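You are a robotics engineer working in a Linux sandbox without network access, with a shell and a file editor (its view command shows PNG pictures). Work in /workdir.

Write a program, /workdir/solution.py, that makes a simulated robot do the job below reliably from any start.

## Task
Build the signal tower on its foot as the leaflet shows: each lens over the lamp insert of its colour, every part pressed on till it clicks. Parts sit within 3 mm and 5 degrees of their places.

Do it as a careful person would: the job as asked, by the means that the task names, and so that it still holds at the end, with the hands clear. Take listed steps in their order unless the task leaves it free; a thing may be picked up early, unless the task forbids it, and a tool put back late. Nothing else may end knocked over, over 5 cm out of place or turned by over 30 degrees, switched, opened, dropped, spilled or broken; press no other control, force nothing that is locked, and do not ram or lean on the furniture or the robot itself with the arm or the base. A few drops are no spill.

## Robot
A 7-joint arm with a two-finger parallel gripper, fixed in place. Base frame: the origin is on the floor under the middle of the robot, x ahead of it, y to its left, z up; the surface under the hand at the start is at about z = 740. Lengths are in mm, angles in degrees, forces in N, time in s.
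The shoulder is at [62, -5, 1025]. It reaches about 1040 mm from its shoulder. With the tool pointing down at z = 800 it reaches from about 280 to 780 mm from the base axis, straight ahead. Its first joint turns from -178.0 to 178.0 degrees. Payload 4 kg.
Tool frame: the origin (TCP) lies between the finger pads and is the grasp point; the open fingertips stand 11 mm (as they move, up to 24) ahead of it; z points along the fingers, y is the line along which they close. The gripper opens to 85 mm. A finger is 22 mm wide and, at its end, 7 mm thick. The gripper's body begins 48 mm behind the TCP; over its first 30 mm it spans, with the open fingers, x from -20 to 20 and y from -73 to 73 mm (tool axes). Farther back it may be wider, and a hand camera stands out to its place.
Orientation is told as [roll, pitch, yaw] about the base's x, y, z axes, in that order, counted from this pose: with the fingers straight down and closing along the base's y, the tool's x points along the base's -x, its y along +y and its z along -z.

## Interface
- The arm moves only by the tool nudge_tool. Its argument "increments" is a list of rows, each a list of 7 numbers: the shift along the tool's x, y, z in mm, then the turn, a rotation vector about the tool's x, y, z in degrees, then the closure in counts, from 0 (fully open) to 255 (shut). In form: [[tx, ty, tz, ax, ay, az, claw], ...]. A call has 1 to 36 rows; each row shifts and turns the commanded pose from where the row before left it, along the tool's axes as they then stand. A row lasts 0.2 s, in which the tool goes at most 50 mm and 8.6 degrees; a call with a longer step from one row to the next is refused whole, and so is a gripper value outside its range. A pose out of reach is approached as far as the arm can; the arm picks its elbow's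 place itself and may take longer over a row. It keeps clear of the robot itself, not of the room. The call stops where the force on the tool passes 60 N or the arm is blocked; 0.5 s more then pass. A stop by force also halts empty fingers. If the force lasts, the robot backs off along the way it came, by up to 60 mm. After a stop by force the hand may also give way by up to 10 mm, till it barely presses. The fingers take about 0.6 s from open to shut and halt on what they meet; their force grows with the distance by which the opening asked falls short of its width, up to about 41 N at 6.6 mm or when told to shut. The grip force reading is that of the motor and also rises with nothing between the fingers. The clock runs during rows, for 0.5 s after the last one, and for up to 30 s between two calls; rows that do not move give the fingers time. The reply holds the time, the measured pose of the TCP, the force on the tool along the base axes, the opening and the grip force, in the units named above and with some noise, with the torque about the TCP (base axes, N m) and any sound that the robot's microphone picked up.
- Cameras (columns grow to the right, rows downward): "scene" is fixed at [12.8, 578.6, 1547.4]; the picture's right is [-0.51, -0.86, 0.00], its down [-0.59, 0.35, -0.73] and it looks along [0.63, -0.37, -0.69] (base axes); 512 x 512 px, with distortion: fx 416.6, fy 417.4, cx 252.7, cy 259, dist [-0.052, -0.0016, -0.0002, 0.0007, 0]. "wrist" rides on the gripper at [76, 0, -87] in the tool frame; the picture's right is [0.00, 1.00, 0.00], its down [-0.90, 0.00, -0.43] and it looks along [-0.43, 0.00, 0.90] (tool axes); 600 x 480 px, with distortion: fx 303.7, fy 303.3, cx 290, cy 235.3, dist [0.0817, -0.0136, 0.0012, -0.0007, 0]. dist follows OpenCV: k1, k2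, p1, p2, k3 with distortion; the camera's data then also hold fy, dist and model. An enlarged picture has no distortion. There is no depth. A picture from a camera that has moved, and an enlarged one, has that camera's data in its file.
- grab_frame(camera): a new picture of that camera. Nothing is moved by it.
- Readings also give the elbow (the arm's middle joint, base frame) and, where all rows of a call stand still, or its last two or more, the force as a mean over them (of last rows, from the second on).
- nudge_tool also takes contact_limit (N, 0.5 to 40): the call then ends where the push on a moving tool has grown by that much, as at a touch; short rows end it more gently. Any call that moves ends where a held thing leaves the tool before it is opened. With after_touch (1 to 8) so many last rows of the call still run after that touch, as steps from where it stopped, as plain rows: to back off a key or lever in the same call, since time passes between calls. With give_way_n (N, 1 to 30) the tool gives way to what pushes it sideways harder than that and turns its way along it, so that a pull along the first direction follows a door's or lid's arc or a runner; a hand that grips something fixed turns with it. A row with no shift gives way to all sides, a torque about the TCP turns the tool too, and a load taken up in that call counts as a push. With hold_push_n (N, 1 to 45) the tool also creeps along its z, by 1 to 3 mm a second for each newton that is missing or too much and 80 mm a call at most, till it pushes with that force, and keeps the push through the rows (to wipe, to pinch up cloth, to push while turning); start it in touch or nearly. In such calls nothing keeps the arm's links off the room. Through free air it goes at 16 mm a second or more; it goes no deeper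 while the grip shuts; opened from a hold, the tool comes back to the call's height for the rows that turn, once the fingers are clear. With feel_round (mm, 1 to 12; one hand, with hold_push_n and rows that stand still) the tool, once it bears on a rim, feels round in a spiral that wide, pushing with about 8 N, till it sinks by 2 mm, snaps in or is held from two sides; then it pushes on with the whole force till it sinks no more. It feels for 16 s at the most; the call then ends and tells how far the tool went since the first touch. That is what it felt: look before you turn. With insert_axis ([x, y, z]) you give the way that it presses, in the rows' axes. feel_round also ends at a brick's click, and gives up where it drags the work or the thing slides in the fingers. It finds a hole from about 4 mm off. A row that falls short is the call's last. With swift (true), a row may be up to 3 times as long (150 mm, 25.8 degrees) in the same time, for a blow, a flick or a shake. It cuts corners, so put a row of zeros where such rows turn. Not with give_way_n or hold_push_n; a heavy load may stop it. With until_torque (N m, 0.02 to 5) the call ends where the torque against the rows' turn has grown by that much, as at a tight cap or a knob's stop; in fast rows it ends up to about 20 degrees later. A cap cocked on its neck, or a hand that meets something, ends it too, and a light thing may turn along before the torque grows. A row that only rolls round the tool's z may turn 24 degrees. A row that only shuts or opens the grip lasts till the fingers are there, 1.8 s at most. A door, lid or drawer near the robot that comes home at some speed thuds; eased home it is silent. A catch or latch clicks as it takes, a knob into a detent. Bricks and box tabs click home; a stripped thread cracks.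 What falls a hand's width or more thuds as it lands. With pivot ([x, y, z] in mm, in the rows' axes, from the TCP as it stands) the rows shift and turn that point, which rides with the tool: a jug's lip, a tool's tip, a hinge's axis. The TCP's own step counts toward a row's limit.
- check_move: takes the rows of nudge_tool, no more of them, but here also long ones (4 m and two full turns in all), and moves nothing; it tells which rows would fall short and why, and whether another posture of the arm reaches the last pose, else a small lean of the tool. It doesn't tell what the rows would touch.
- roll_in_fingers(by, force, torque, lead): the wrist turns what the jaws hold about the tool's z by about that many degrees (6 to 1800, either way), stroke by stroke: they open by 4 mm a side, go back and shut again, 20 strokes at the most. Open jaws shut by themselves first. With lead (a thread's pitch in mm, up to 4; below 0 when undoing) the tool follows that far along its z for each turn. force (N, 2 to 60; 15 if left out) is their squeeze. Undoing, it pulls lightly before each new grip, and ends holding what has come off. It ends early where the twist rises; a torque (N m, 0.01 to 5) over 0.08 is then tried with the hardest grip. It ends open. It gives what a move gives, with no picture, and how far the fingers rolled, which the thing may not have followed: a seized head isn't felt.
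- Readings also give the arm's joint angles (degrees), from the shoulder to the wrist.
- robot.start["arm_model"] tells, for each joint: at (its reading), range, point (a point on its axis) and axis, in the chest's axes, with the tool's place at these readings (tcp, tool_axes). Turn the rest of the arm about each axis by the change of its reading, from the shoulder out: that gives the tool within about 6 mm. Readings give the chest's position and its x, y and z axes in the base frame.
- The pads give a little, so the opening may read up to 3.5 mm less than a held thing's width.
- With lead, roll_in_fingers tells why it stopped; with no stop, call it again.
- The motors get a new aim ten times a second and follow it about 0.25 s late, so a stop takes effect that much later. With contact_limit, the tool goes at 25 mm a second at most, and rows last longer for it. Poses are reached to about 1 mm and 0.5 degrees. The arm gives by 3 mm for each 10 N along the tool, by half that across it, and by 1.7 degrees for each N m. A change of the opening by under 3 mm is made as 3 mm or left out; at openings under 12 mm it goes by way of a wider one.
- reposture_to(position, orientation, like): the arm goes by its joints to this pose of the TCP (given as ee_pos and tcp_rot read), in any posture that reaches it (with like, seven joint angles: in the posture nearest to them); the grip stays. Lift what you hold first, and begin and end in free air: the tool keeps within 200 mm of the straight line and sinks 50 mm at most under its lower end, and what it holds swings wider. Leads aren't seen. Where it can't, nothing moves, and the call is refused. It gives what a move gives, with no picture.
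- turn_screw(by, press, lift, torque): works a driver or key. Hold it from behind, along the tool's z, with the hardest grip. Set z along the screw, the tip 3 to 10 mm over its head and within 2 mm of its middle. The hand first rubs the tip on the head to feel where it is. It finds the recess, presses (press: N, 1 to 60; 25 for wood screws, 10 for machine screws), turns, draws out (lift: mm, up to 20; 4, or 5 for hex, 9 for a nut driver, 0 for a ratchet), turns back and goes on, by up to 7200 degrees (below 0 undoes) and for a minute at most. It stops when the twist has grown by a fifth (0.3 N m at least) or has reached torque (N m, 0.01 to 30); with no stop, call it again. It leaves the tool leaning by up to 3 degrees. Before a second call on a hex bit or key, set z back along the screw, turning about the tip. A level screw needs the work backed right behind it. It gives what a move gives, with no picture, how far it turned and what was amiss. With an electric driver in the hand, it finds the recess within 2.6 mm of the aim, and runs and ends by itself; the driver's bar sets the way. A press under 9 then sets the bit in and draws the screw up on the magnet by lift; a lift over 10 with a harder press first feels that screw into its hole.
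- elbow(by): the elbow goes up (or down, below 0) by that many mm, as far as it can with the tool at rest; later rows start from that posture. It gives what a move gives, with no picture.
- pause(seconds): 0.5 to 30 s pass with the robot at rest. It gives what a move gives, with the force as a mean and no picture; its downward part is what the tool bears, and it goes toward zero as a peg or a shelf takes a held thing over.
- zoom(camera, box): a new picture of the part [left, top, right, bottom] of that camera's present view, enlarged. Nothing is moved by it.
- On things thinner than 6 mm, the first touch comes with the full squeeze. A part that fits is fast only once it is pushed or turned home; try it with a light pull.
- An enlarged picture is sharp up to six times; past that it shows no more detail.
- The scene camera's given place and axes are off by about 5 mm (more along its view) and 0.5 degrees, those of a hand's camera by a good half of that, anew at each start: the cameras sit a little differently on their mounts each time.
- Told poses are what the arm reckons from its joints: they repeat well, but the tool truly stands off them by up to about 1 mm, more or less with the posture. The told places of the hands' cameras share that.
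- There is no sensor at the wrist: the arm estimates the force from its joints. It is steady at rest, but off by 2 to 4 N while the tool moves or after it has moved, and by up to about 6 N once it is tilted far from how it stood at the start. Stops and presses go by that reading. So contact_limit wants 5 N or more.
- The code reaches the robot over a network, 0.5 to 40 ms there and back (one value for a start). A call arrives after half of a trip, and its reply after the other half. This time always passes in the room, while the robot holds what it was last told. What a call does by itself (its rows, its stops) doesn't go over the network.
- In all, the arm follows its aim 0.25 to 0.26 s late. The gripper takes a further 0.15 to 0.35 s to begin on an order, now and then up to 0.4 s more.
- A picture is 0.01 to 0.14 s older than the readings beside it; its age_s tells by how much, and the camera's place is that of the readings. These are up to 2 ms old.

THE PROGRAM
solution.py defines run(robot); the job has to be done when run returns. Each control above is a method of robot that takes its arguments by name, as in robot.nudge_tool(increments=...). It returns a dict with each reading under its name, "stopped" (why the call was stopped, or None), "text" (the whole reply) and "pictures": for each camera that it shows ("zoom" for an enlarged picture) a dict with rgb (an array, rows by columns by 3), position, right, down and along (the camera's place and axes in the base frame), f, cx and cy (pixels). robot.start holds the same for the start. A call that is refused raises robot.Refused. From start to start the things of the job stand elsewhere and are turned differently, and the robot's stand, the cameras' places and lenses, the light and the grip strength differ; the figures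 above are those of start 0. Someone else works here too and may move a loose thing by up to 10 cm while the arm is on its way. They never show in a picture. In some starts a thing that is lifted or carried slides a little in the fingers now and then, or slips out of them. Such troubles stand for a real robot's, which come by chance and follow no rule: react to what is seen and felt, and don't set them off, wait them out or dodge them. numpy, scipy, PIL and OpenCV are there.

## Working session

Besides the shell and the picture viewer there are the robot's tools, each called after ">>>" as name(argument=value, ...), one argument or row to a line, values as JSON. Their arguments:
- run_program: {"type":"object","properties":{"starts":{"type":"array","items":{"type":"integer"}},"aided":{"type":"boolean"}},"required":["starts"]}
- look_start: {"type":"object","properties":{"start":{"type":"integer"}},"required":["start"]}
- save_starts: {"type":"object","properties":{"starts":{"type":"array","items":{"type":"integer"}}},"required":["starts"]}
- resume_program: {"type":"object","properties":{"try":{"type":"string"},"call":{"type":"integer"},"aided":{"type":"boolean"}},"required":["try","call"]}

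Start 0 reads:
time_s: 0.0
ee_pos: [519.1, -79.3, 1002.9]
tcp_rot: [0.0, 0.0, 0.0]
force: [0.0, 0.0, 0.0]
moment: [0.0, 0.0, 0.0]
grip_width: 85.3
grasp_force: 0.0
joint angles: [19.7, 27.6, 46.3, 86.0, -20.3, 75.1, -151.4]
elbow: [250.0, 60.1, 1396.1]
chest position: [-0.1, 0.1, 1025.0]
chest axes: [[1.0, -0.0002, 0.0], [0.0002, 1.0, 0.0], [0.0, 0.0, 1.0]]
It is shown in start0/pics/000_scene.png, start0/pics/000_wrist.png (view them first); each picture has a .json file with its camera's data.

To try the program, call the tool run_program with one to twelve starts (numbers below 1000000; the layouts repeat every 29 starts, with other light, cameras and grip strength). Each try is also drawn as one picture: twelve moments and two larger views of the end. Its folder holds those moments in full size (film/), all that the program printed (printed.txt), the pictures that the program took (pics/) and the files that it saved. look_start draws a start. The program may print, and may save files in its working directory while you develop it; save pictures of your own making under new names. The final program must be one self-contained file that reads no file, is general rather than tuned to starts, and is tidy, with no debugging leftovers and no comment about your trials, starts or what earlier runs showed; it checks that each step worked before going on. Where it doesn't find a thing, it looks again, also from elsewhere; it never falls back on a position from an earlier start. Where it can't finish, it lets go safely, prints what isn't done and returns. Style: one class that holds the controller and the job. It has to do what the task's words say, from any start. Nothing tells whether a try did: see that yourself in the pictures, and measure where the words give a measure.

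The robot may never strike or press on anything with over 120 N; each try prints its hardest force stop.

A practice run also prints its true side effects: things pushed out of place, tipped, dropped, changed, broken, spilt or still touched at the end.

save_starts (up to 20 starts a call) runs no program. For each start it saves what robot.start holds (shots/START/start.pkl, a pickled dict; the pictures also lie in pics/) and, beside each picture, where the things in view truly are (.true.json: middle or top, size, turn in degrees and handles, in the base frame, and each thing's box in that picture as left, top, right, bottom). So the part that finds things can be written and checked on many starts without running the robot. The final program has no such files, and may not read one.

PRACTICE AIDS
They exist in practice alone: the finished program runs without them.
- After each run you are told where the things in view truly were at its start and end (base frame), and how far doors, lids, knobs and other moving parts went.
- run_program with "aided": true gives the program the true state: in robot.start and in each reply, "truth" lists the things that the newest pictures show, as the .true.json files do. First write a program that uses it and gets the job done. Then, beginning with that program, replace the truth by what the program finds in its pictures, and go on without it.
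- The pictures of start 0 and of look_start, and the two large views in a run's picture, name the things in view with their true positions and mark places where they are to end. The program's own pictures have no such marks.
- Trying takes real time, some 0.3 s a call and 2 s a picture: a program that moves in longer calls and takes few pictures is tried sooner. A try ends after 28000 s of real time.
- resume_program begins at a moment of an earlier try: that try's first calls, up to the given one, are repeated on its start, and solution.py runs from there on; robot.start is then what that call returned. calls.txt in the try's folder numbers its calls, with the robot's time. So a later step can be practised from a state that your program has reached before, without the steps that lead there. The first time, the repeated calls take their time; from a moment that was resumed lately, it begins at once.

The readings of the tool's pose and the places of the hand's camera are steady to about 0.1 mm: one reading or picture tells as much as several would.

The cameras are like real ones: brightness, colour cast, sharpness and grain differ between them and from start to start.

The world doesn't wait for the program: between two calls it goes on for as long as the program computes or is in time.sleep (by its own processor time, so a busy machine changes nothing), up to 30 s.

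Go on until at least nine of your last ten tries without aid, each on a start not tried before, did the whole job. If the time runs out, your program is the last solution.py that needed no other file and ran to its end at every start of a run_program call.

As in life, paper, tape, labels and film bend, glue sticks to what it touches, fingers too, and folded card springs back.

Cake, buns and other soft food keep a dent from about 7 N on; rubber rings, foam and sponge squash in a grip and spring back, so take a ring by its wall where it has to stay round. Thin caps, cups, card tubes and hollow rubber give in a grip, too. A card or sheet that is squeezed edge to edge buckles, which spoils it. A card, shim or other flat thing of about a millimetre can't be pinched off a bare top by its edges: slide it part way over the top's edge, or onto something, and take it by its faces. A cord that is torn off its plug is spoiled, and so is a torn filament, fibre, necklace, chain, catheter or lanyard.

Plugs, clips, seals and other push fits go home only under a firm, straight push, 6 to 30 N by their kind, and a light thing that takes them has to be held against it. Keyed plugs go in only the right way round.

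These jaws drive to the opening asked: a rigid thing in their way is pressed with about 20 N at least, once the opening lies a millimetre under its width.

```bash
cd /workdir; ls -laR . | head -50; cat start0/pics/*.json
```

```text
.:
total 16
drwxr-xr-x  4 agent agent 4096 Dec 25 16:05 .
drwxr-xr-x 22 root  root  4096 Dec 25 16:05 ..
drwxr-xr-x  2 agent agent 4096 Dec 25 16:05 pics
drwxr-xr-x  3 agent agent 4096 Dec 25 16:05 start0

./pics:
total 8
drwxr-xr-x 2 agent agent 4096 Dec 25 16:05 .
drwxr-xr-x 4 agent agent 4096 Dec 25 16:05 ..

./start0:
total 12
drwxr-xr-x 3 agent agent 4096 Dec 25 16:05 .
drwxr-xr-x 4 agent agent 4096 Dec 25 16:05 ..
drwxr-xr-x 2 agent agent 4096 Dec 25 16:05 pics

./start0/pics:
total 740
drwxr-xr-x 2 agent agent   4096 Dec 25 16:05 .
drwxr-xr-x 3 agent agent   4096 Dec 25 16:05 ..
-rw-r--r-- 1 agent agent    274 Jan  1  1970 000_scene.json
-rw-r--r-- 1 agent agent 346485 Jan  1  1970 000_scene.png
-rw-r--r-- 1 agent agent    269 Jan  1  1970 000_wrist.json
-rw-r--r-- 1 agent agent 393181 Jan  1  1970 000_wrist.png
{"position": [12.8, 578.6, 1547.4], "right": [-0.5063, -0.8623, 0.0], "down": [-0.5938, 0.3487, -0.7251], "along": [0.6253, -0.3671, -0.6886], "f": 416.6, "cx": 252.7, "cy": 259.0, "fy": 417.4, "dist": [-0.052, -0.0016, -0.0002, 0.0007, 0], "model": "radial", "age_s": 0.03}{"position": [443.9, -80.4, 1090.3], "right": [0.0, 1.0, 0.0015], "down": [0.9023, -0.0007, 0.4311], "along": [0.4311, 0.0014, -0.9023], "f": 303.7, "cx": 290.0, "cy": 235.3, "fy": 303.3, "dist": [0.0817, -0.0136, 0.0012, -0.0007, 0], "model": "radial", "age_s": 0.026}
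```

View /workdir/start0/pics/000_scene.png

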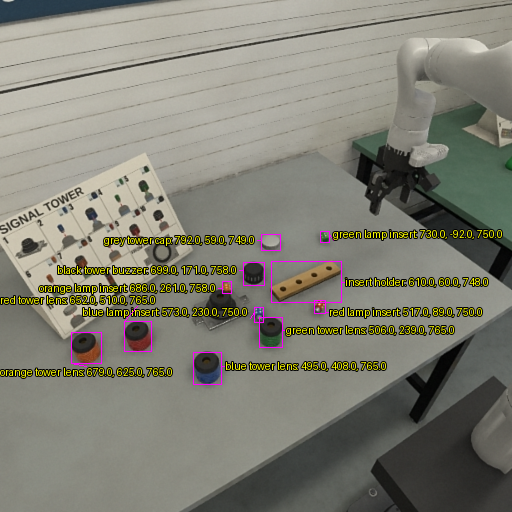

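View /workdir/start0/pics/000_wrist.png

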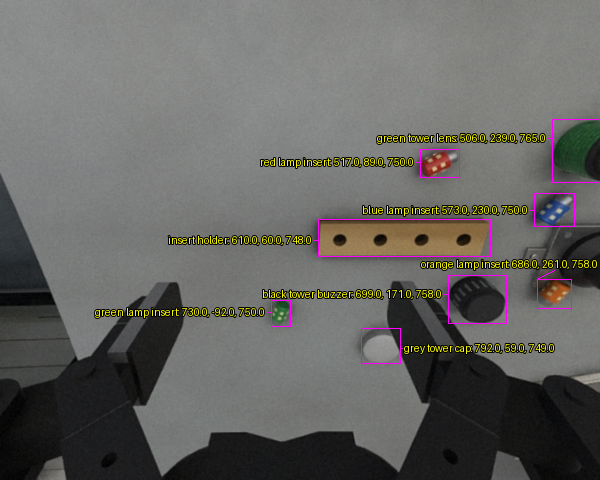

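>>> save_starts(
  starts=[0,1,2,3,4,5,6,7,8,9,10,11,12,13,14,15,16,17,18,19],
)

```text
shots/0: start.pkl, pics/000_scene.true.json, pics/000_wrist.true.json
shots/1: start.pkl, pics/000_scene.true.json, pics/000_wrist.true.json
shots/2: start.pkl, pics/000_scene.true.json, pics/000_wrist.true.json
shots/3: start.pkl, pics/000_scene.true.json, pics/000_wrist.true.json
shots/4: start.pkl, pics/000_scene.true.json, pics/000_wrist.true.json
shots/5: start.pkl, pics/000_scene.true.json, pics/000_wrist.true.json
shots/6: start.pkl, pics/000_scene.true.json, pics/000_wrist.true.json
shots/7: start.pkl, pics/000_scene.true.json, pics/000_wrist.true.json
shots/8: start.pkl, pics/000_scene.true.json, pics/000_wrist.true.json
shots/9: start.pkl, pics/000_scene.true.json, pics/000_wrist.true.json
shots/10: start.pkl, pics/000_scene.true.json, pics/000_wrist.true.json
shots/11: start.pkl, pics/000_scene.true.json, pics/000_wrist.true.json
shots/12: start.pkl, pics/000_scene.true.json, pics/000_wrist.true.json
shots/13: start.pkl, pics/000_scene.true.json, pics/000_wrist.true.json
shots/14: start.pkl, pics/000_scene.true.json, pics/000_wrist.true.json
shots/15: start.pkl, pics/000_scene.true.json, pics/000_wrist.true.json
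shots/16: start.pkl, pics/000_scene.true.json, pics/000_wrist.true.json
shots/17: start.pkl, pics/000_scene.true.json, pics/000_wrist.true.json
shots/18: start.pkl, pics/000_scene.true.json, pics/000_wrist.true.json
shots/19: start.pkl, pics/000_scene.true.json, pics/000_wrist.true.json
```

```bash
cd /workdir; nproc; free -g; python3 -c "import cv2, scipy, numpy, sys; print(cv2.__version__, scipy.__version__, numpy.__version__, sys.version)"; pip list 2>/dev/null
```

```text
2
               total        used        free      shared  buff/cache   available
Mem:               3           0           3           0           0           3
Swap:              0           0           0
4.12.0 1.16.1 2.3.5 3.13.15 (main, Aug  5 2026, 12:25:43) [GCC 15.3.0]
```

>>> save_starts(
  starts=[20,21,22,23,24,25,26,27,28],
)

```text
shots/20: start.pkl, pics/000_scene.true.json, pics/000_wrist.true.json
shots/21: start.pkl, pics/000_scene.true.json, pics/000_wrist.true.json
shots/22: start.pkl, pics/000_scene.true.json, pics/000_wrist.true.json
shots/23: start.pkl, pics/000_scene.true.json, pics/000_wrist.true.json
shots/24: start.pkl, pics/000_scene.true.json, pics/000_wrist.true.json
shots/25: start.pkl, pics/000_scene.true.json, pics/000_wrist.true.json
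shots/26: start.pkl, pics/000_scene.true.json, pics/000_wrist.true.json
shots/27: start.pkl, pics/000_scene.true.json, pics/000_wrist.true.json
shots/28: start.pkl, pics/000_scene.true.json, pics/000_wrist.true.json
```

```bash
cd /workdir; ls -R shots/0; python3 -c "
import pickle, json
s=pickle.load(open('shots/0/start.pkl','rb'))
for k,v in s.items():
    if k=='pictures':
        for c,p in v.items(): print(c,{a:(b if a!='rgb' else b.shape) for a,b in p.items()})
    else: print(k,':',v)
"; cat shots/0/pics/000_scene.true.json
```

```text
shots/0:
pics
start.pkl

shots/0/pics:
000_scene.json
000_scene.png
000_scene.true.json
000_wrist.json
000_wrist.png
000_wrist.true.json
stopped : None
text : time_s: 0.0
ee_pos: [519.1, -79.3, 1002.9]
tcp_rot: [0.0, 0.0, 0.0]
force: [0.0, 0.0, 0.0]
moment: [0.0, 0.0, 0.0]
grip_width: 85.3
grasp_force: 0.0
joint angles: [19.7, 27.6, 46.3, 86.0, -20.3, 75.1, -151.4]
elbow: [250.0, 60.1, 1396.1]
chest position: [-0.1, 0.1, 1025.0]
chest axes: [[1.0, -0.0002, 0.0], [0.0002, 1.0, 0.0], [0.0, 0.0, 1.0]]
time_s : 0.0
ee_pos : [519.1, -79.3, 1002.9]
tcp_rot : [0.0, 0.0, 0.0]
force : [0.0, 0.0, 0.0]
moment : [0.0, 0.0, 0.0]
grip_width : 85.3
grasp_force : 0.0
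joint angles : [19.7, 27.6, 46.3, 86.0, -20.3, 75.1, -151.4]
elbow : [250.0, 60.1, 1396.1]
chest position : [-0.1, 0.1, 1025.0]
chest axes : [[1.0, -0.0002, 0.0], [0.0002, 1.0, 0.0], [0.0, 0.0, 1.0]]
scene {'position': array([  12.8,  578.6, 1547.4]), 'right': array([-0.5063, -0.8623,  0.    ]), 'down': array([-0.5938,  0.3487, -0.7251]), 'along': array([ 0.6253, -0.3671, -0.6886]), 'f': 416.6, 'cx': 252.7, 'cy': 259.0, 'fy': 417.4, 'dist': array([-0.052 , -0.0016, -0.0002,  0.0007,  0.    ]), 'model': 'radial', 'age_s': 0.03, 'rgb': (512, 512, 3)}
wrist {'position': array([ 443.9,  -80.4, 1090.3]), 'right': array([0.    , 1.    , 0.0015]), 'down': array([ 9.023e-01, -7.000e-04,  4.311e-01]), 'along': array([ 0.4311,  0.0014, -0.9023]), 'f': 303.7, 'cx': 290.0, 'cy': 235.3, 'fy': 303.3, 'dist': array([ 0.0817, -0.0136,  0.0012, -0.0007,  0.    ]), 'model': 'radial', 'age_s': 0.026, 'rgb': (480, 600, 3)}
arm_model : {'at': [19.68, 27.59, 46.26, 85.99, -20.27, 75.07, -151.43], 'range': [[-175.0, 175.0], [-126.0, 126.0], [-175.0, 175.0], [2.0, 145.0], [-175.0, 175.0], [-117.0, 117.0], [-175.0, 175.0]], 'point': [[60.0, 0.0, -128.4], [61.8, -5.1, 0.0], [155.7, 21.7, 186.5], [249.8, 60.1, 370.8], [429.1, -30.7, 315.0], [519.0, -79.5, 287.7], [519.2, -79.3, 120.2]], 'axis': [[0.0, 0.0, 1.0], [-0.3367, 0.9416, 0.0], [-0.4361, -0.156, -0.8863], [0.3702, 0.8666, -0.3346], [-0.8487, 0.462, 0.2575], [0.4781, 0.8783, 0.0001], [-0.0002, 0.0, 1.0]], 'slides': [False, False, False, False, False, False, False], 'tcp': [519.2, -79.3, -21.8], 'tool_axes': [[-1.0, -0.0001, -0.0002], [-0.0001, 1.0, 0.0], [0.0002, 0.0, -1.0]]}
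{"time_s": 0.0, "things": [{"name": "blue lamp insert", "centre": [573.0, 230.0, 750.0], "size": [20.0, 20.0, 35.0], "yaw": -118.0, "tilt": 90, "foot_top_z": [736.0, 764.0], "box": [254, 307, 263, 322]}, {"name": "blue tower lens", "centre": [495.0, 408.0, 765.0], "size": [54.0, 54.0, 50.0], "yaw": 66.0, "tilt": 0, "foot_top_z": [740.0, 790.0], "box": [193, 352, 221, 384]}, {"name": "green lamp insert", "centre": [730.0, -92.0, 750.0], "size": [20.0, 20.0, 35.0], "yaw": -19.0, "tilt": 90, "foot_top_z": [740.0, 760.0], "box": [320, 231, 329, 242]}, {"name": "green tower lens", "centre": [506.0, 239.0, 765.0], "size": [54.0, 54.0, 50.0], "yaw": -67.0, "tilt": 0, "foot_top_z": [740.0, 790.0], "box": [259, 317, 282, 347]}, {"name": "orange lamp insert", "centre": [686.0, 261.0, 758.0], "size": [20.0, 20.0, 35.0], "yaw": -108.0, "tilt": 90, "foot_top_z": [748.0, 768.0], "box": [222, 281, 231, 293]}, {"name": "orange tower lens", "centre": [679.0, 625.0, 765.0], "size": [54.0, 54.0, 50.0], "yaw": -111.0, "tilt": 0, "foot_top_z": [740.0, 790.0], "box": [71, 332, 101, 363]}, {"name": "red lamp insert", "centre": [517.0, 89.0, 750.0], "size": [20.0, 20.0, 35.0], "yaw": 118.0, "tilt": 90, "foot_top_z": [740.0, 760.0], "box": [314, 300, 325, 313]}, {"name": "red tower lens", "centre": [652.0, 510.0, 765.0], "size": [54.0, 54.0, 50.0], "yaw": -79.0, "tilt": 0, "foot_top_z": [740.0, 790.0], "box": [124, 321, 151, 351]}, {"name": "black tower buzzer", "centre": [699.0, 171.0, 758.0], "size": [54.0, 54.0, 37.0], "yaw": 99.0, "tilt": 0, "foot_top_z": [740.0, 777.0], "box": [243, 262, 264, 285]}, {"name": "grey tower cap", "centre": [792.0, 59.0, 749.0], "size": [54.0, 54.0, 19.0], "yaw": -37.0, "tilt": 0, "foot_top_z": [740.0, 759.0], "box": [261, 234, 280, 250]}, {"name": "insert holder",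 "centre": [610.0, 60.0, 748.0], "size": [200.0, 44.0, 16.0], "yaw": -90.0, "tilt": 0, "foot_top_z": [740.0, 756.0], "box": [271, 261, 341, 302]}]}
```

```bash
cd /workdir; mkdir -p tmp; python3 -c "
from PIL import Image
for k in range(0,29,6):
    im=Image.new('RGB',(1536,1024))
    for i in range(6):
        if k+i<29: im.paste(Image.open(f'shots/{k+i}/pics/000_scene.png'),((i%3)*512,(i//3)*512))
    im.save(f'tmp/sc{k}.png')
"
python3 -c "
import json,pickle
for s in range(29):
    st=pickle.load(open(f'shots/{s}/start.pkl','rb'))
    print('---',s,st['ee_pos'],st['tcp_rot'],st['pictures']['scene']['position'],st['chest position'])
    th={}
    for c in ['scene','wrist']:
        for t in json.load(open(f'shots/{s}/pics/000_{c}.true.json'))['things']: th[t['name']]=t
    print('; '.join(f\"{n.replace('tower ','').replace('lamp ','')} {[int(x) for x in t['centre']]} y{t['yaw']:.0f} t{t['tilt']}\" for n,t in sorted(th.items())))
" > tmp/layouts.txt; head -20 tmp/layouts.txt
```

```text
--- 0 [519.1, -79.3, 1002.9] [0.0, 0.0, 0.0] [  12.8  578.6 1547.4] [-0.1, 0.1, 1025.0]
black buzzer [699, 171, 758] y99 t0; blue insert [573, 230, 750] y-118 t90; blue lens [495, 408, 765] y66 t0; green insert [730, -92, 750] y-19 t90; green lens [506, 239, 765] y-67 t0; grey cap [792, 59, 749] y-37 t0; insert holder [610, 60, 748] y-90 t0; orange insert [686, 261, 758] y-108 t90; orange lens [679, 625, 765] y-111 t0; red insert [517, 89, 750] y118 t90; red lens [652, 510, 765] y-79 t0
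--- 1 [328.1, 322.1, 1030.6] [0.0, 0.0, 0.0] [ -78.1  940.9 1506. ] [0.1, -0.0, 1024.9]
black buzzer [465, 319, 758] y-54 t0; blue insert [524, -90, 750] y53 t90; blue lens [643, 525, 765] y77 t0; green insert [743, 91, 750] y-23 t90; green lens [416, 427, 765] y153 t0; grey cap [750, 185, 749] y67 t0; insert holder [560, 110, 748] y-90 t0; orange insert [443, 209, 750] y-8 t90; orange lens [652, 658, 765] y34 t0; red insert [726, -40, 750] y-108 t90; red lens [437, 532, 765] y-152 t0
--- 2 [333.4, -262.8, 1093.6] [0.0, 0.0, 0.0] [ 463.2 -741.4 1509.9] [-0.0, -0.1, 1024.8]
black buzzer [428, -290, 758] y-100 t0; blue insert [518, -123, 750] y-31 t90; blue lens [585, 275, 765] y-80 t0; green insert [561, 178, 750] y45 t90; green lens [726, -47, 765] y-137 t0; grey cap [484, -54, 749] y74 t0; insert holder [560, -290, 748] y-90 t0; orange insert [638, -358, 750] y-107 t90; orange lens [488, 50, 765] y87 t0; red insert [504, -367, 750] y-63 t90; red lens [605, 104, 765] y88 t0
--- 3 [432.5, 271.4, 1076.3] [0.0, 0.0, 0.0] [ 383.  -595.3 1601.4] [-0.1, 0.2, 1024.9]
black buzzer [606, 180, 758] y-6 t0; blue insert [678, 95, 750] y-84 t90; blue lens [763, 102, 765] y-87 t0; green insert [568, -48, 750] y78 t90; green lens [691, -96, 765] y-51 t0; grey cap [795, -124, 749] y-168 t0; orange insert [644, -389, 750] y-104 t90; orange lens [465, 291, 765] y136 t0; red insert [663, -196, 750] y35 t90; red lens [440, 132, 765] y31 t0
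--- 4 [454.2, 107.1, 1098.0] [0.1, 0.0, -0.1] [  41.   667.5 1984.9] [-0.0, -0.0, 1024.6]
black buzzer [636, 233, 758] y74 t0; blue insert [532, -222, 750] y162 t90; blue lens [751, 349, 765] y80 t0; green insert [688, 117, 750] y161 t90; green lens [530, 337, 765] y-129 t0; grey cap [363, -1, 749] y-92 t0; insert holder [560, -90, 748] y-90 t0; orange insert [689, -119, 750] y142 t90; orange lens [612, 504, 765] y10 t0; red insert [748, 77, 750] y82 t90; red lens [637, 370, 765] y-157 t0
--- 5 [484.8, -12.6, 1034.2] [0.0, -0.1, 0.0] [ 940.4  510.7 1479.6] [-0.1, -0.1, 1024.7]
black buzzer [610, -351, 758] y60 t0; blue insert [680, -188, 758] y81 t90; blue lens [599, -49, 765] y51 t0; green insert [528, -169, 750] y-133 t90; green lens [761, 1, 765] y26 t0; grey cap [497, -441, 749] y-18 t0; insert holder [438, -353, 748] y-135 t0; orange insert [470, -572, 750] y-127 t90; orange lens [751, -284, 765] y-55 t0; red insert [391, -234, 750] y-94 t90; red lens [767, -167, 765] y99 t0
--- 6 [488.0, 141.8, 1056.2] [0.0, 0.0, -0.1] [ 149.8 -642.4 1420.2] [-0.0, -0.1, 1024.7]
black buzzer [692, 203, 758] y110 t0; blue insert [741, -120, 750] y-106 t90; blue lens [574, 360, 765] y82 t0; green insert [460, -242, 750] y74 t90; green lens [698, -11, 765] y169 t0; grey cap [862, -222, 749] y73 t0; orange insert [631, -310, 750] y99 t90; orange lens [451, 220, 765] y152 t0; red insert [497, 5, 750] y-150 t90; red lens [567, 195, 765] y-29 t0
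--- 7 [330.3, 382.4, 1007.9] [0.1, 0.1, -0.1] [ 153.2 -260.4 1652.1] [0.1, 0.0, 1024.8]
black buzzer [479, 196, 758] y-142 t0; blue insert [504, 11, 750] y85 t90; blue lens [752, 201, 765] y2 t0; green insert [801, 124, 750] y68 t90; green lens [583, 378, 765] y-35 t0; grey cap [387, -143, 749] y128 t0; orange insert [727, 3, 750] y11 t90; orange lens [703, 286, 765] y134 t0; red insert [397, -13, 750] y-145 t90; red lens [655, 527, 765] y-22 t0
--- 8 [488.3, -237.9, 1008.1] [0.0, 0.0, 0.0] [ 255.  1177.3 1791.8] [0.1, -0.0, 1024.9]
black buzzer [777, -91, 758] y-84 t0; blue insert [737, 133, 750] y-175 t90; blue lens [751, 244, 765] y107 t0; green insert [442, -31, 750] y180 t90; green lens [575, 615, 765] y-35 t0; grey cap [535, -114, 749] y-110 t0; insert holder [610, 60, 748] y-90 t0; orange insert [792, 136, 750] y-178 t90; orange lens [511, 260, 765] y101 t0; red insert [535, 95, 750] y132 t90; red lens [460, 469, 765] y152 t0
--- 9 [445.3, 54.3, 1083.1] [0.0, -0.1, -0.1] [-247.3 -574.5 1781.8] [0.0, 0.1, 1024.9]
black buzzer [609, -322, 758] y3 t0; blue insert [437, -557, 750] y-31 t90; blue lens [608, -80, 765] y-170 t0; green insert [505, -139, 750] y52 t90; green lens [728, 5, 765] y141 t0; grey cap [556, -528, 749] y-52 t0; orange insert [409, -274, 750] y35 t90; orange lens [916, -4, 765] y11 t0; red insert [627, -435, 750] y-64 t90; red lens [791, -190, 765] y70 t0
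```

View /workdir/tmp/sc0.png

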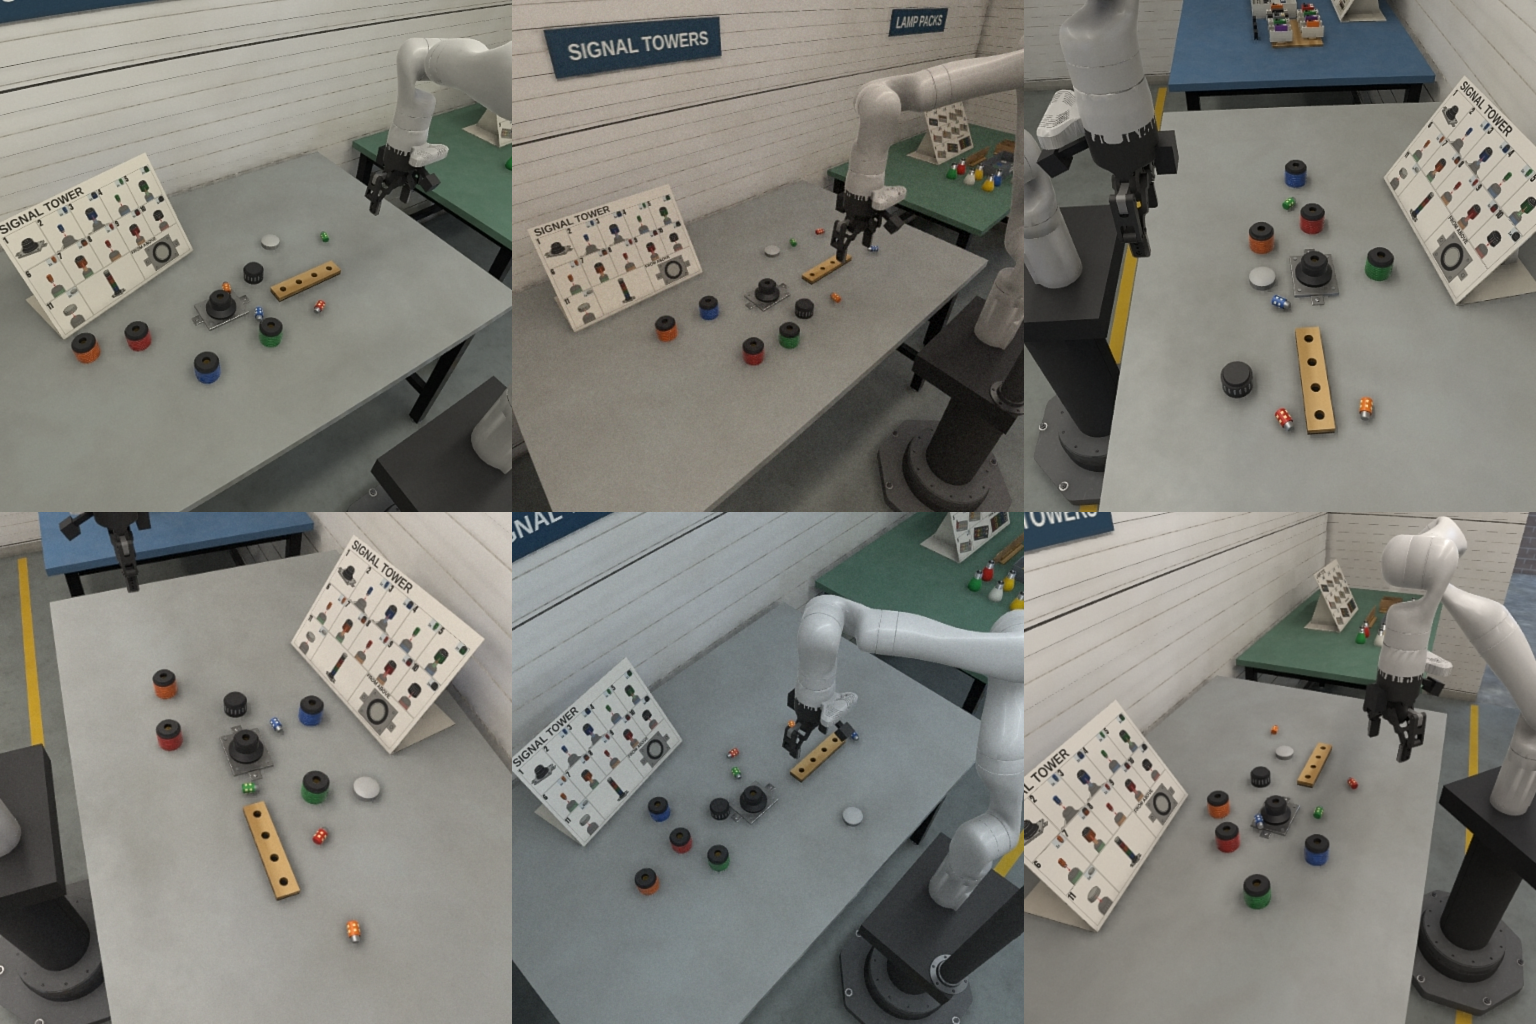

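View /workdir/tmp/sc6.png

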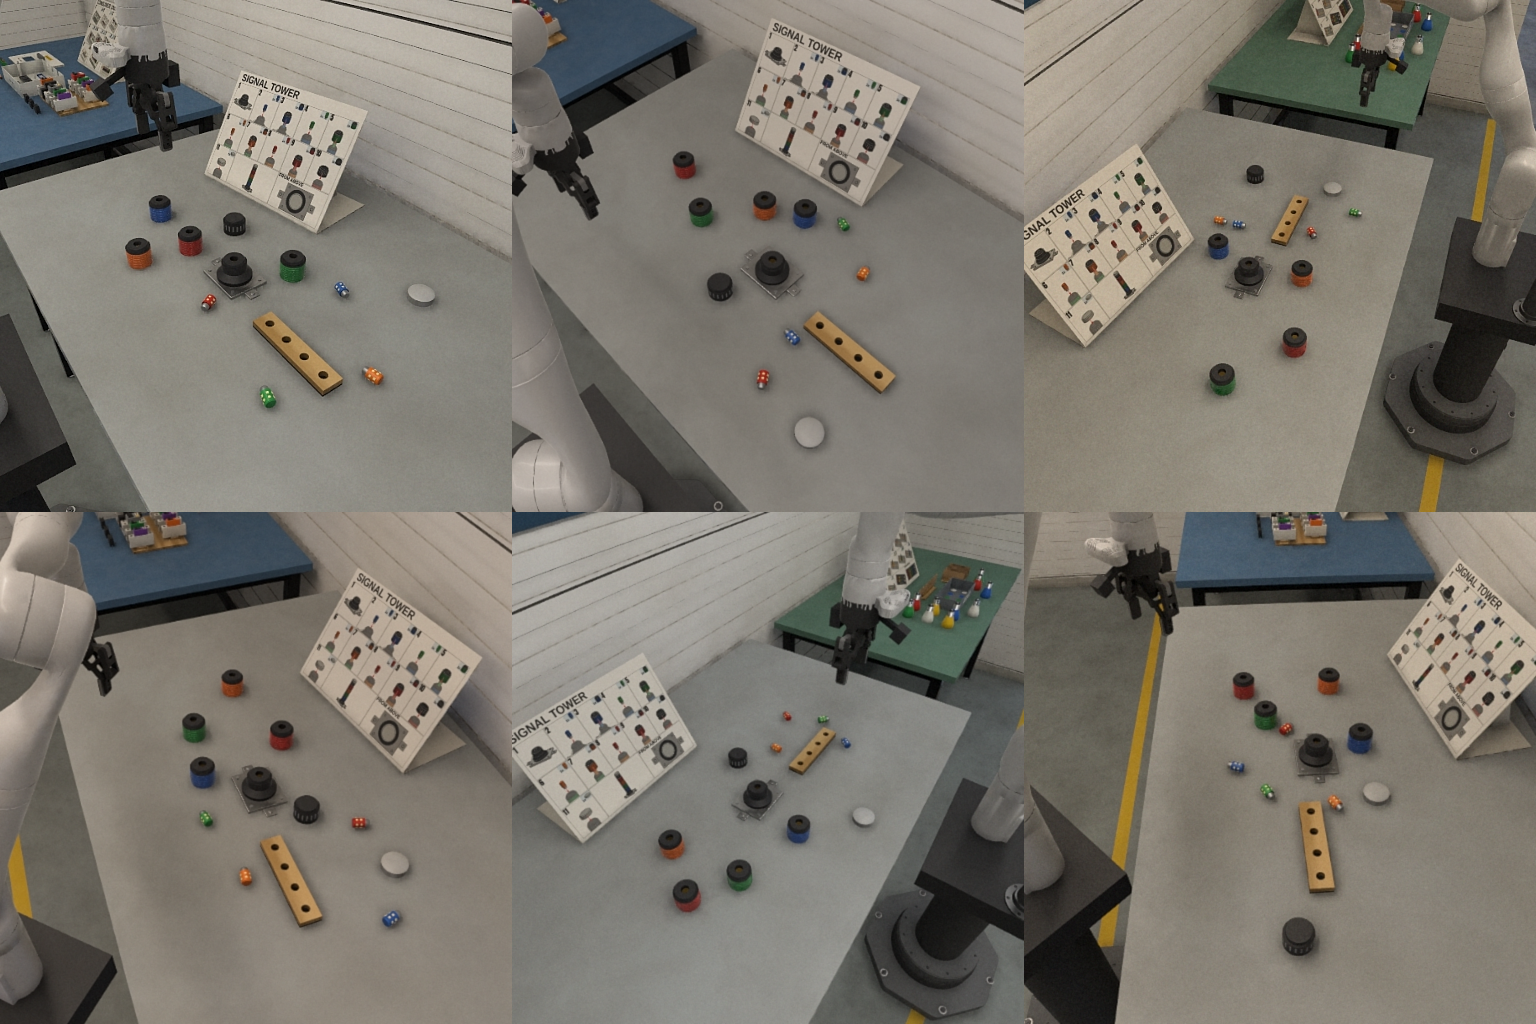

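```bash
cd /workdir; tail -38 tmp/layouts.txt
```

```text
--- 10 [447.8, 106.7, 1106.9] [0.1, -0.1, -0.1] [ 187.   796.  1542.2] [-0.0, -0.1, 1024.9]
black buzzer [718, 165, 758] y94 t0; blue insert [496, -71, 750] y-38 t90; blue lens [446, 285, 765] y2 t0; green insert [603, -131, 750] y-132 t90; green lens [489, 463, 765] y103 t0; grey cap [334, 155, 749] y-149 t0; insert holder [560, 10, 748] y-90 t0; orange insert [657, 64, 750] y-5 t90; orange lens [668, 488, 765] y155 t0; red insert [710, -82, 750] y-32 t90; red lens [552, 564, 765] y142 t0
--- 11 [447.4, 60.2, 1060.8] [0.0, 0.0, 0.0] [ -48.5 -682.5 1554.2] [0.0, -0.1, 1024.9]
black buzzer [270, -450, 758] y9 t0; blue insert [487, -96, 750] y112 t90; blue lens [726, -256, 765] y-169 t0; green insert [477, -200, 750] y-108 t90; green lens [646, -42, 765] y125 t0; grey cap [622, -370, 749] y146 t0; orange insert [544, -325, 750] y-107 t90; orange lens [850, -73, 765] y61 t0; red insert [654, -100, 750] y-91 t90; red lens [695, 76, 765] y-19 t0
--- 12 [449.2, 218.3, 1009.8] [0.0, 0.0, 0.0] [ 207.2 -417.  1695.4] [-0.1, 0.0, 1024.8]
black buzzer [773, -43, 758] y-130 t0; blue insert [490, -112, 750] y-140 t90; blue lens [677, 353, 765] y67 t0; green insert [790, 29, 750] y-179 t90; green lens [809, 274, 765] y-95 t0; grey cap [905, -238, 749] y68 t0; orange insert [679, -334, 750] y-75 t90; orange lens [549, 185, 765] y162 t0; red insert [688, -107, 750] y-156 t90; red lens [556, 49, 765] y-88 t0
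--- 13 [430.5, -331.6, 1064.3] [-0.2, 0.2, 0.3] [ 954.   493.5 1606.6] [-0.2, -0.1, 1024.8]
black buzzer [402, -553, 758] y-31 t0; blue insert [443, -234, 750] y45 t90; blue lens [866, -122, 765] y53 t0; green insert [344, -231, 750] y-98 t90; green lens [724, -299, 765] y102 t0; grey cap [578, -353, 749] y-39 t0; insert holder [458, -358, 748] y-134 t0; orange insert [468, -283, 750] y-164 t90; orange lens [730, -32, 765] y78 t0; red insert [573, -104, 750] y50 t90; red lens [572, 80, 765] y-35 t0
--- 14 [456.2, 58.0, 1096.7] [0.0, 0.0, 0.0] [1055.2  786.5 1741.7] [0.2, -0.0, 1024.8]
black buzzer [342, -385, 758] y-104 t0; blue insert [502, -265, 750] y-123 t90; blue lens [944, -211, 765] y67 t0; green insert [588, -356, 750] y-101 t90; green lens [662, -113, 765] y-110 t0; grey cap [664, -480, 749] y129 t0; orange insert [440, -201, 750] y-22 t90; orange lens [784, -246, 765] y71 t0; red insert [481, -164, 750] y148 t90; red lens [941, -74, 765] y-167 t0
--- 15 [466.7, 279.2, 1018.2] [0.1, -0.1, -0.1] [ 134.  1158.2 1614.9] [0.1, 0.1, 1024.8]
black buzzer [373, -28, 758] y-62 t0; blue insert [756, -180, 750] y-15 t90; blue lens [773, 59, 765] y-68 t0; green insert [733, 137, 750] y71 t90; green lens [526, 252, 765] y-167 t0; grey cap [512, -75, 749] y8 t0; insert holder [610, -40, 748] y-90 t0; orange insert [541, -5, 750] y63 t90; orange lens [733, 495, 765] y50 t0; red insert [726, 203, 750] y-113 t90; red lens [760, 391, 765] y16 t0
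--- 16 [356.7, 290.0, 1048.1] [0.0, 0.0, 0.0] [  84.3 -208.4 1578.5] [-0.0, 0.0, 1024.9]
black buzzer [734, -34, 758] y-108 t0; blue insert [497, 5, 750] y-172 t90; blue lens [573, 441, 765] y-52 t0; green insert [484, 240, 750] y151 t90; green lens [660, 551, 765] y59 t0; grey cap [689, 91, 749] y-133 t0; orange insert [707, 206, 750] y168 t90; orange lens [700, 355, 765] y160 t0; red insert [655, -23, 750] y-142 t90; red lens [484, 373, 765] y-96 t0
--- 17 [459.7, -25.3, 1100.2] [0.1, -0.1, -0.1] [ 374.1 -857.8 1647.8] [-0.1, -0.2, 1024.7]
black buzzer [765, 102, 758] y-94 t0; blue insert [476, -49, 750] y-146 t90; blue lens [604, 242, 765] y83 t0; green insert [630, 51, 758] y168 t90; green lens [693, 419, 765] y-125 t0; grey cap [801, -95, 749] y44 t0; insert holder [610, -140, 748] y-90 t0; orange insert [697, -122, 750] y7 t90; orange lens [685, 217, 765] y172 t0; red insert [707, 70, 750] y-4 t90; red lens [477, 46, 765] y63 t0
--- 18 [462.6, -284.9, 1039.3] [0.0, 0.0, 0.0] [ 629.3  408.  1672.7] [0.1, 0.1, 1024.8]
black buzzer [487, -158, 758] y-122 t0; blue insert [273, -323, 750] y143 t90; blue lens [726, -299, 765] y87 t0; green insert [254, -403, 750] y46 t90; green lens [727, 37, 765] y-29 t0; grey cap [662, -411, 749] y121 t0; insert holder [403, -389, 748] y-135 t0; orange insert [392, -179, 750] y-159 t90; orange lens [894, -38, 765] y-152 t0; red insert [588, -381, 750] y53 t90; red lens [871, -216, 765] y53 t0
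--- 19 [452.9, 300.1, 1055.9] [0.0, 0.0, 0.0] [ -184.  -1006.1  1589.8] [0.0, 0.0, 1024.8]
black buzzer [685, -167, 758] y22 t0; blue insert [428, -117, 750] y-137 t90; blue lens [627, 234, 765] y148 t0; green insert [775, 140, 750] y-161 t90; green lens [540, 17, 765] y179 t0; grey cap [749, -430, 749] y-60 t0; orange insert [472, 15, 750] y158 t90; orange lens [580, 121, 765] y-178 t0; red insert [820, -52, 750] y-2 t90; red lens [698, 149, 765] y-92 t0
--- 20 [396.3, 233.3, 1106.4] [0.0, 0.0, 0.0] [-200.7 -659.8 1591.4] [-0.0, -0.1, 1024.9]
black buzzer [740, 78, 758] y-91 t0; blue insert [699, -80, 750] y57 t90; blue lens [741, 433, 765] y-71 t0; green insert [603, -105, 750] y-43 t90; green lens [490, 224, 765] y-161 t0; grey cap [475, 37, 749] y-105 t0; orange insert [457, -171, 750] y-23 t90; orange lens [701, 252, 765] y107 t0; red insert [724, 175, 750] y41 t90; red lens [353, 247, 765] y33 t0
--- 21 [445.3, -11.3, 1050.5] [0.0, -0.1, 0.0] [1091.3  518.  1471.2] [-0.0, 0.0, 1024.7]
black buzzer [441, -514, 758] y31 t0; blue insert [520, -79, 750] y133 t90; blue lens [864, 67, 765] y-151 t0; green insert [670, -285, 750] y114 t90; green lens [703, 69, 765] y-4 t0; grey cap [366, -282, 749] y68 t0; insert holder [474, -318, 748] y-135 t0; orange insert [469, -222, 750] y-129 t90; orange lens [764, -235, 765] y-161 t0; red insert [694, -51, 750] y-72 t90; red lens [764, -94, 765] y108 t0
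--- 22 [434.0, 151.0, 1039.4] [0.0, 0.0, 0.0] [ 303.4 -460.9 1449.5] [-0.1, 0.0, 1024.8]
black buzzer [594, 232, 758] y-5 t0; blue insert [645, -6, 750] y-129 t90; blue lens [711, 281, 765] y-67 t0; green insert [776, 48, 750] y-71 t90; green lens [731, 150, 765] y29 t0; grey cap [517, 71, 749] y-125 t0; insert holder [610, -140, 748] y-90 t0; orange insert [456, -21, 750] y-88 t90; orange lens [715, 374, 765] y100 t0; red insert [501, 170, 750] y111 t90; red lens [445, 332, 765] y42 t0
--- 23 [305.9, 364.4, 1004.5] [0.0, 0.0, 0.0] [ 370.4  817.1 1607.3] [0.1, -0.0, 1025.0]
black buzzer [752, 6, 758] y64 t0; blue insert [614, 204, 750] y59 t90; blue lens [719, 633, 765] y178 t0; green insert [736, -95, 750] y-74 t90; green lens [730, 423, 765] y110 t0; grey cap [804, 314, 749] y-24 t0; orange insert [534, 181, 750] y126 t90; orange lens [532, 487, 765] y87 t0; red insert [599, 164, 750] y87 t90; red lens [622, 354, 765] y-168 t0
--- 24 [347.3, -264.8, 1090.7] [0.0, 0.0, 0.0] [ 138.4  776.8 1922.5] [0.0, -0.0, 1024.6]
black buzzer [541, -139, 758] y81 t0; blue insert [667, -292, 750] y-170 t90; blue lens [552, 114, 765] y115 t0; green insert [385, -226, 750] y98 t90; green lens [426, 7, 765] y58 t0; grey cap [640, -162, 749] y-128 t0; insert holder [560, -290, 748] y-90 t0; orange insert [785, -137, 750] y179 t90; orange lens [742, -64, 765] y83 t0; red insert [471, -247, 750] y-102 t90; red lens [424, -92, 765] y15 t0
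--- 25 [457.0, 52.0, 1097.4] [0.0, 0.0, 0.0] [ 761.9  605.3 1532.7] [-0.0, -0.0, 1025.0]
black buzzer [510, -169, 758] y-77 t0; blue insert [580, -332, 750] y-121 t90; blue lens [849, -39, 765] y-163 t0; green insert [796, -133, 750] y110 t90; green lens [601, -101, 765] y-157 t0; grey cap [545, -426, 749] y27 t0; orange insert [266, -352, 750] y-46 t90; orange lens [706, -351, 765] y-155 t0; red insert [635, -405, 750] y-3 t90; red lens [643, -16, 765] y46 t0
--- 26 [407.8, -212.2, 1106.7] [0.0, 0.0, 0.0] [ 791.2 1013.6 1618. ] [-0.1, 0.1, 1024.8]
black buzzer [551, -123, 758] y165 t0; blue insert [415, -221, 750] y-41 t90; blue lens [644, -359, 765] y-116 t0; green insert [438, -536, 750] y-27 t90; green lens [725, 86, 765] y-169 t0; grey cap [349, -540, 749] y-146 t0; insert holder [438, -353, 748] y-135 t0; orange insert [477, -415, 750] y2 t90; orange lens [819, -64, 765] y131 t0; red insert [598, -450, 750] y-26 t90; red lens [682, -67, 765] y-123 t0
--- 27 [-148.7, -345.4, 1057.5] [0.0, 0.0, -0.1] [ 640.9 -140.  1704.8] [0.1, -0.1, 1024.8]
black buzzer [92, -654, 758] y-169 t0; blue insert [243, -673, 750] y-117 t90; blue lens [341, -794, 765] y-88 t0; green insert [-9, -632, 750] y115 t90; green lens [472, -492, 765] y-161 t0; grey cap [213, -491, 749] y3 t0; insert holder [60, -560, 748] y180 t0; orange insert [6, -470, 750] y-70 t90; orange lens [501, -754, 765] y-67 t0; red insert [316, -686, 750] y-36 t90; red lens [505, -636, 765] y-99 t0
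--- 28 [173.9, -425.8, 1057.2] [0.0, 0.0, 0.0] [ 894.4 -525.  1706.9] [-0.1, 0.1, 1024.7]
black buzzer [306, -509, 758] y21 t0; blue insert [221, -430, 750] y-132 t90; blue lens [550, -701, 765] y76 t0; green insert [154, -595, 750] y98 t90; green lens [303, -735, 765] y-41 t0; grey cap [21, -434, 749] y49 t0; insert holder [10, -560, 748] y180 t0; orange insert [151, -483, 750] y-159 t90; orange lens [511, -539, 765] y103 t0; red insert [232, -683, 750] y90 t90; red lens [404, -730, 765] y147 t0
```

```bash
cd /workdir; cat > solution.py <<'EOF'
import numpy as np
from PIL import Image
def run(robot):
    for i,b in enumerate([[0,140,200,340],[0,190,90,280],[60,160,150,250],[110,150,200,240],[110,200,200,290],[60,230,150,320],[20,250,110,340],[180,265,265,350],[60,310,160,380],[235,225,345,335]]):
        r=robot.zoom(camera='scene',box=b)
        print(r['text'])
        p=r['pictures']['zoom']
        print({k:(v if k!='rgb' else v.shape) for k,v in p.items()})
    r=robot.zoom(camera='wrist',box=[400,120,500,200])
    print(r['text'])
    p=r['pictures']['zoom']
    print({k:(v if k!='rgb' else v.shape) for k,v in p.items()})
    print([m for m in dir(robot) if not m.startswith('_')])
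EOF
```

```text
(no output)
```

>>> run_program(
  starts=[0],
)

```text
start 0: the program ran to its end; ended at 0 s after 11 calls; force stops 0; side effects: none; picture: runs/003_start0/film.png
truly, at the start (base frame, mm): blue lamp insert middle [573.0, 230.0, 750.0], turned -118.0 degrees; blue tower lens middle [495.0, 408.0, 765.0], turned 66.0 degrees; green lamp insert middle [730.0, -92.0, 750.0], turned -19.0 degrees; green tower lens middle [506.0, 239.0, 765.0], turned -67.0 degrees; orange lamp insert middle [686.0, 261.0, 758.0], turned -108.0 degrees; orange tower lens middle [679.0, 625.0, 765.0], turned -111.0 degrees; red lamp insert middle [517.0, 89.0, 750.0], turned 118.0 degrees; red tower lens middle [652.0, 510.0, 765.0], turned -79.0 degrees; black tower buzzer middle [699.0, 171.0, 758.0], turned 99.0 degrees; grey tower cap middle [792.0, 59.0, 749.0], turned -37.0 degrees; insert holder middle [610.0, 60.0, 748.0], turned -90.0 degrees
truly, at the end (base frame, mm): blue lamp insert middle [573.0, 230.0, 750.0], turned -118.0 degrees; blue tower lens middle [495.0, 408.0, 765.0], turned 66.0 degrees; green lamp insert middle [730.0, -92.0, 750.0], turned -19.0 degrees; green tower lens middle [506.0, 239.0, 765.0], turned -67.0 degrees; orange lamp insert middle [686.0, 261.0, 758.0], turned -108.0 degrees; orange tower lens middle [679.0, 625.0, 765.0], turned -111.0 degrees; red lamp insert middle [517.0, 89.0, 750.0], turned 118.0 degrees; red tower lens middle [652.0, 510.0, 765.0], turned -79.0 degrees; black tower buzzer middle [699.0, 171.0, 758.0], turned 99.0 degrees; grey tower cap middle [792.0, 59.0, 749.0], turned -37.0 degrees; insert holder middle [610.0, 60.0, 748.0], turned -90.0 degrees
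cy': 558.0, 'age_s': 0.03, 'rgb': (512, 512, 3)}
5.59 times; it has an f, cx and cy of its own
{'position': array([  12.8,  578.6, 1547.4]), 'right': array([-0.5063, -0.8623,  0.    ]), 'down': array([-0.5938,  0.3487, -0.7251]), 'along': array([ 0.6253, -0.3671, -0.6886]), 'f': 2330.8, 'cx': 806.9, 'cy': 616.4, 'age_s': 0.027, 'rgb': (512, 512, 3)}
5.62 times; it has an f, cx and cy of its own
{'position': array([  12.8,  578.6, 1547.4]), 'right': array([-0.5063, -0.8623,  0.    ]), 'down': array([-0.5938,  0.3487, -0.7251]), 'along': array([ 0.6253, -0.3671, -0.6886]), 'f': 2341.7, 'cx': 808.3, 'cy': 335.3, 'age_s': 0.023, 'rgb': (512, 512, 3)}
5.55 times; it has an f, cx and cy of its own
{'position': array([  12.8,  578.6, 1547.4]), 'right': array([-0.5063, -0.8623,  0.    ]), 'down': array([-0.5938,  0.3487, -0.7251]), 'along': array([ 0.6253, -0.3671, -0.6886]), 'f': 2311.4, 'cx': 1083.8, 'cy': 165.7, 'age_s': 0.02, 'rgb': (512, 512, 3)}
5.45 times; it has an f, cx and cy of its own
{'position': array([  12.8,  578.6, 1547.4]), 'right': array([-0.5063, -0.8623,  0.    ]), 'down': array([-0.5938,  0.3487, -0.7251]), 'along': array([ 0.6253, -0.3671, -0.6886]), 'f': 2271.7, 'cx': 1295.2, 'cy': 55.8, 'age_s': 0.016, 'rgb': (512, 512, 3)}
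6.00 times; it has an f, cx and cy of its own
{'position': array([  12.8,  578.6, 1547.4]), 'right': array([-0.5063, -0.8623,  0.    ]), 'down': array([-0.5938,  0.3487, -0.7251]), 'along': array([ 0.6253, -0.3671, -0.6886]), 'f': 2497.9, 'cx': 438.0, 'cy': -35.5, 'age_s': 0.046, 'rgb': (512, 512, 3)}
4.97 times; it has an f, cx and cy of its own
{'position': array([  12.8,  578.6, 1547.4]), 'right': array([-0.5063, -0.8623,  0.    ]), 'down': array([-0.5938,  0.3487, -0.7251]), 'along': array([ 0.6253, -0.3671, -0.6886]), 'f': 2069.3, 'cx': 974.1, 'cy': -176.3, 'age_s': 0.043, 'rgb': (512, 512, 3)}
4.64 times; it has an f, cx and cy of its own
{'position': array([  12.8,  578.6, 1547.4]), 'right': array([-0.5063, -0.8623,  0.    ]), 'down': array([-0.5938,  0.3487, -0.7251]), 'along': array([ 0.6253, -0.3671, -0.6886]), 'f': 1932.2, 'cx': 82.4, 'cy': 158.1, 'age_s': 0.03, 'rgb': (512, 512, 3)}
6.06 times; it has an f, cx and cy of its own
{'position': array([ 443.8,  -80.3, 1090.3]), 'right': array([0.    , 1.    , 0.0015]), 'down': array([ 9.022e-01, -7.000e-04,  4.312e-01]), 'along': array([ 0.4312,  0.0013, -0.9022]), 'f': 1841.4, 'cx': -643.5, 'cy': 687.1, 'age_s': 0.023, 'rgb': (479, 600, 3)}
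['Refused', 'start']
```

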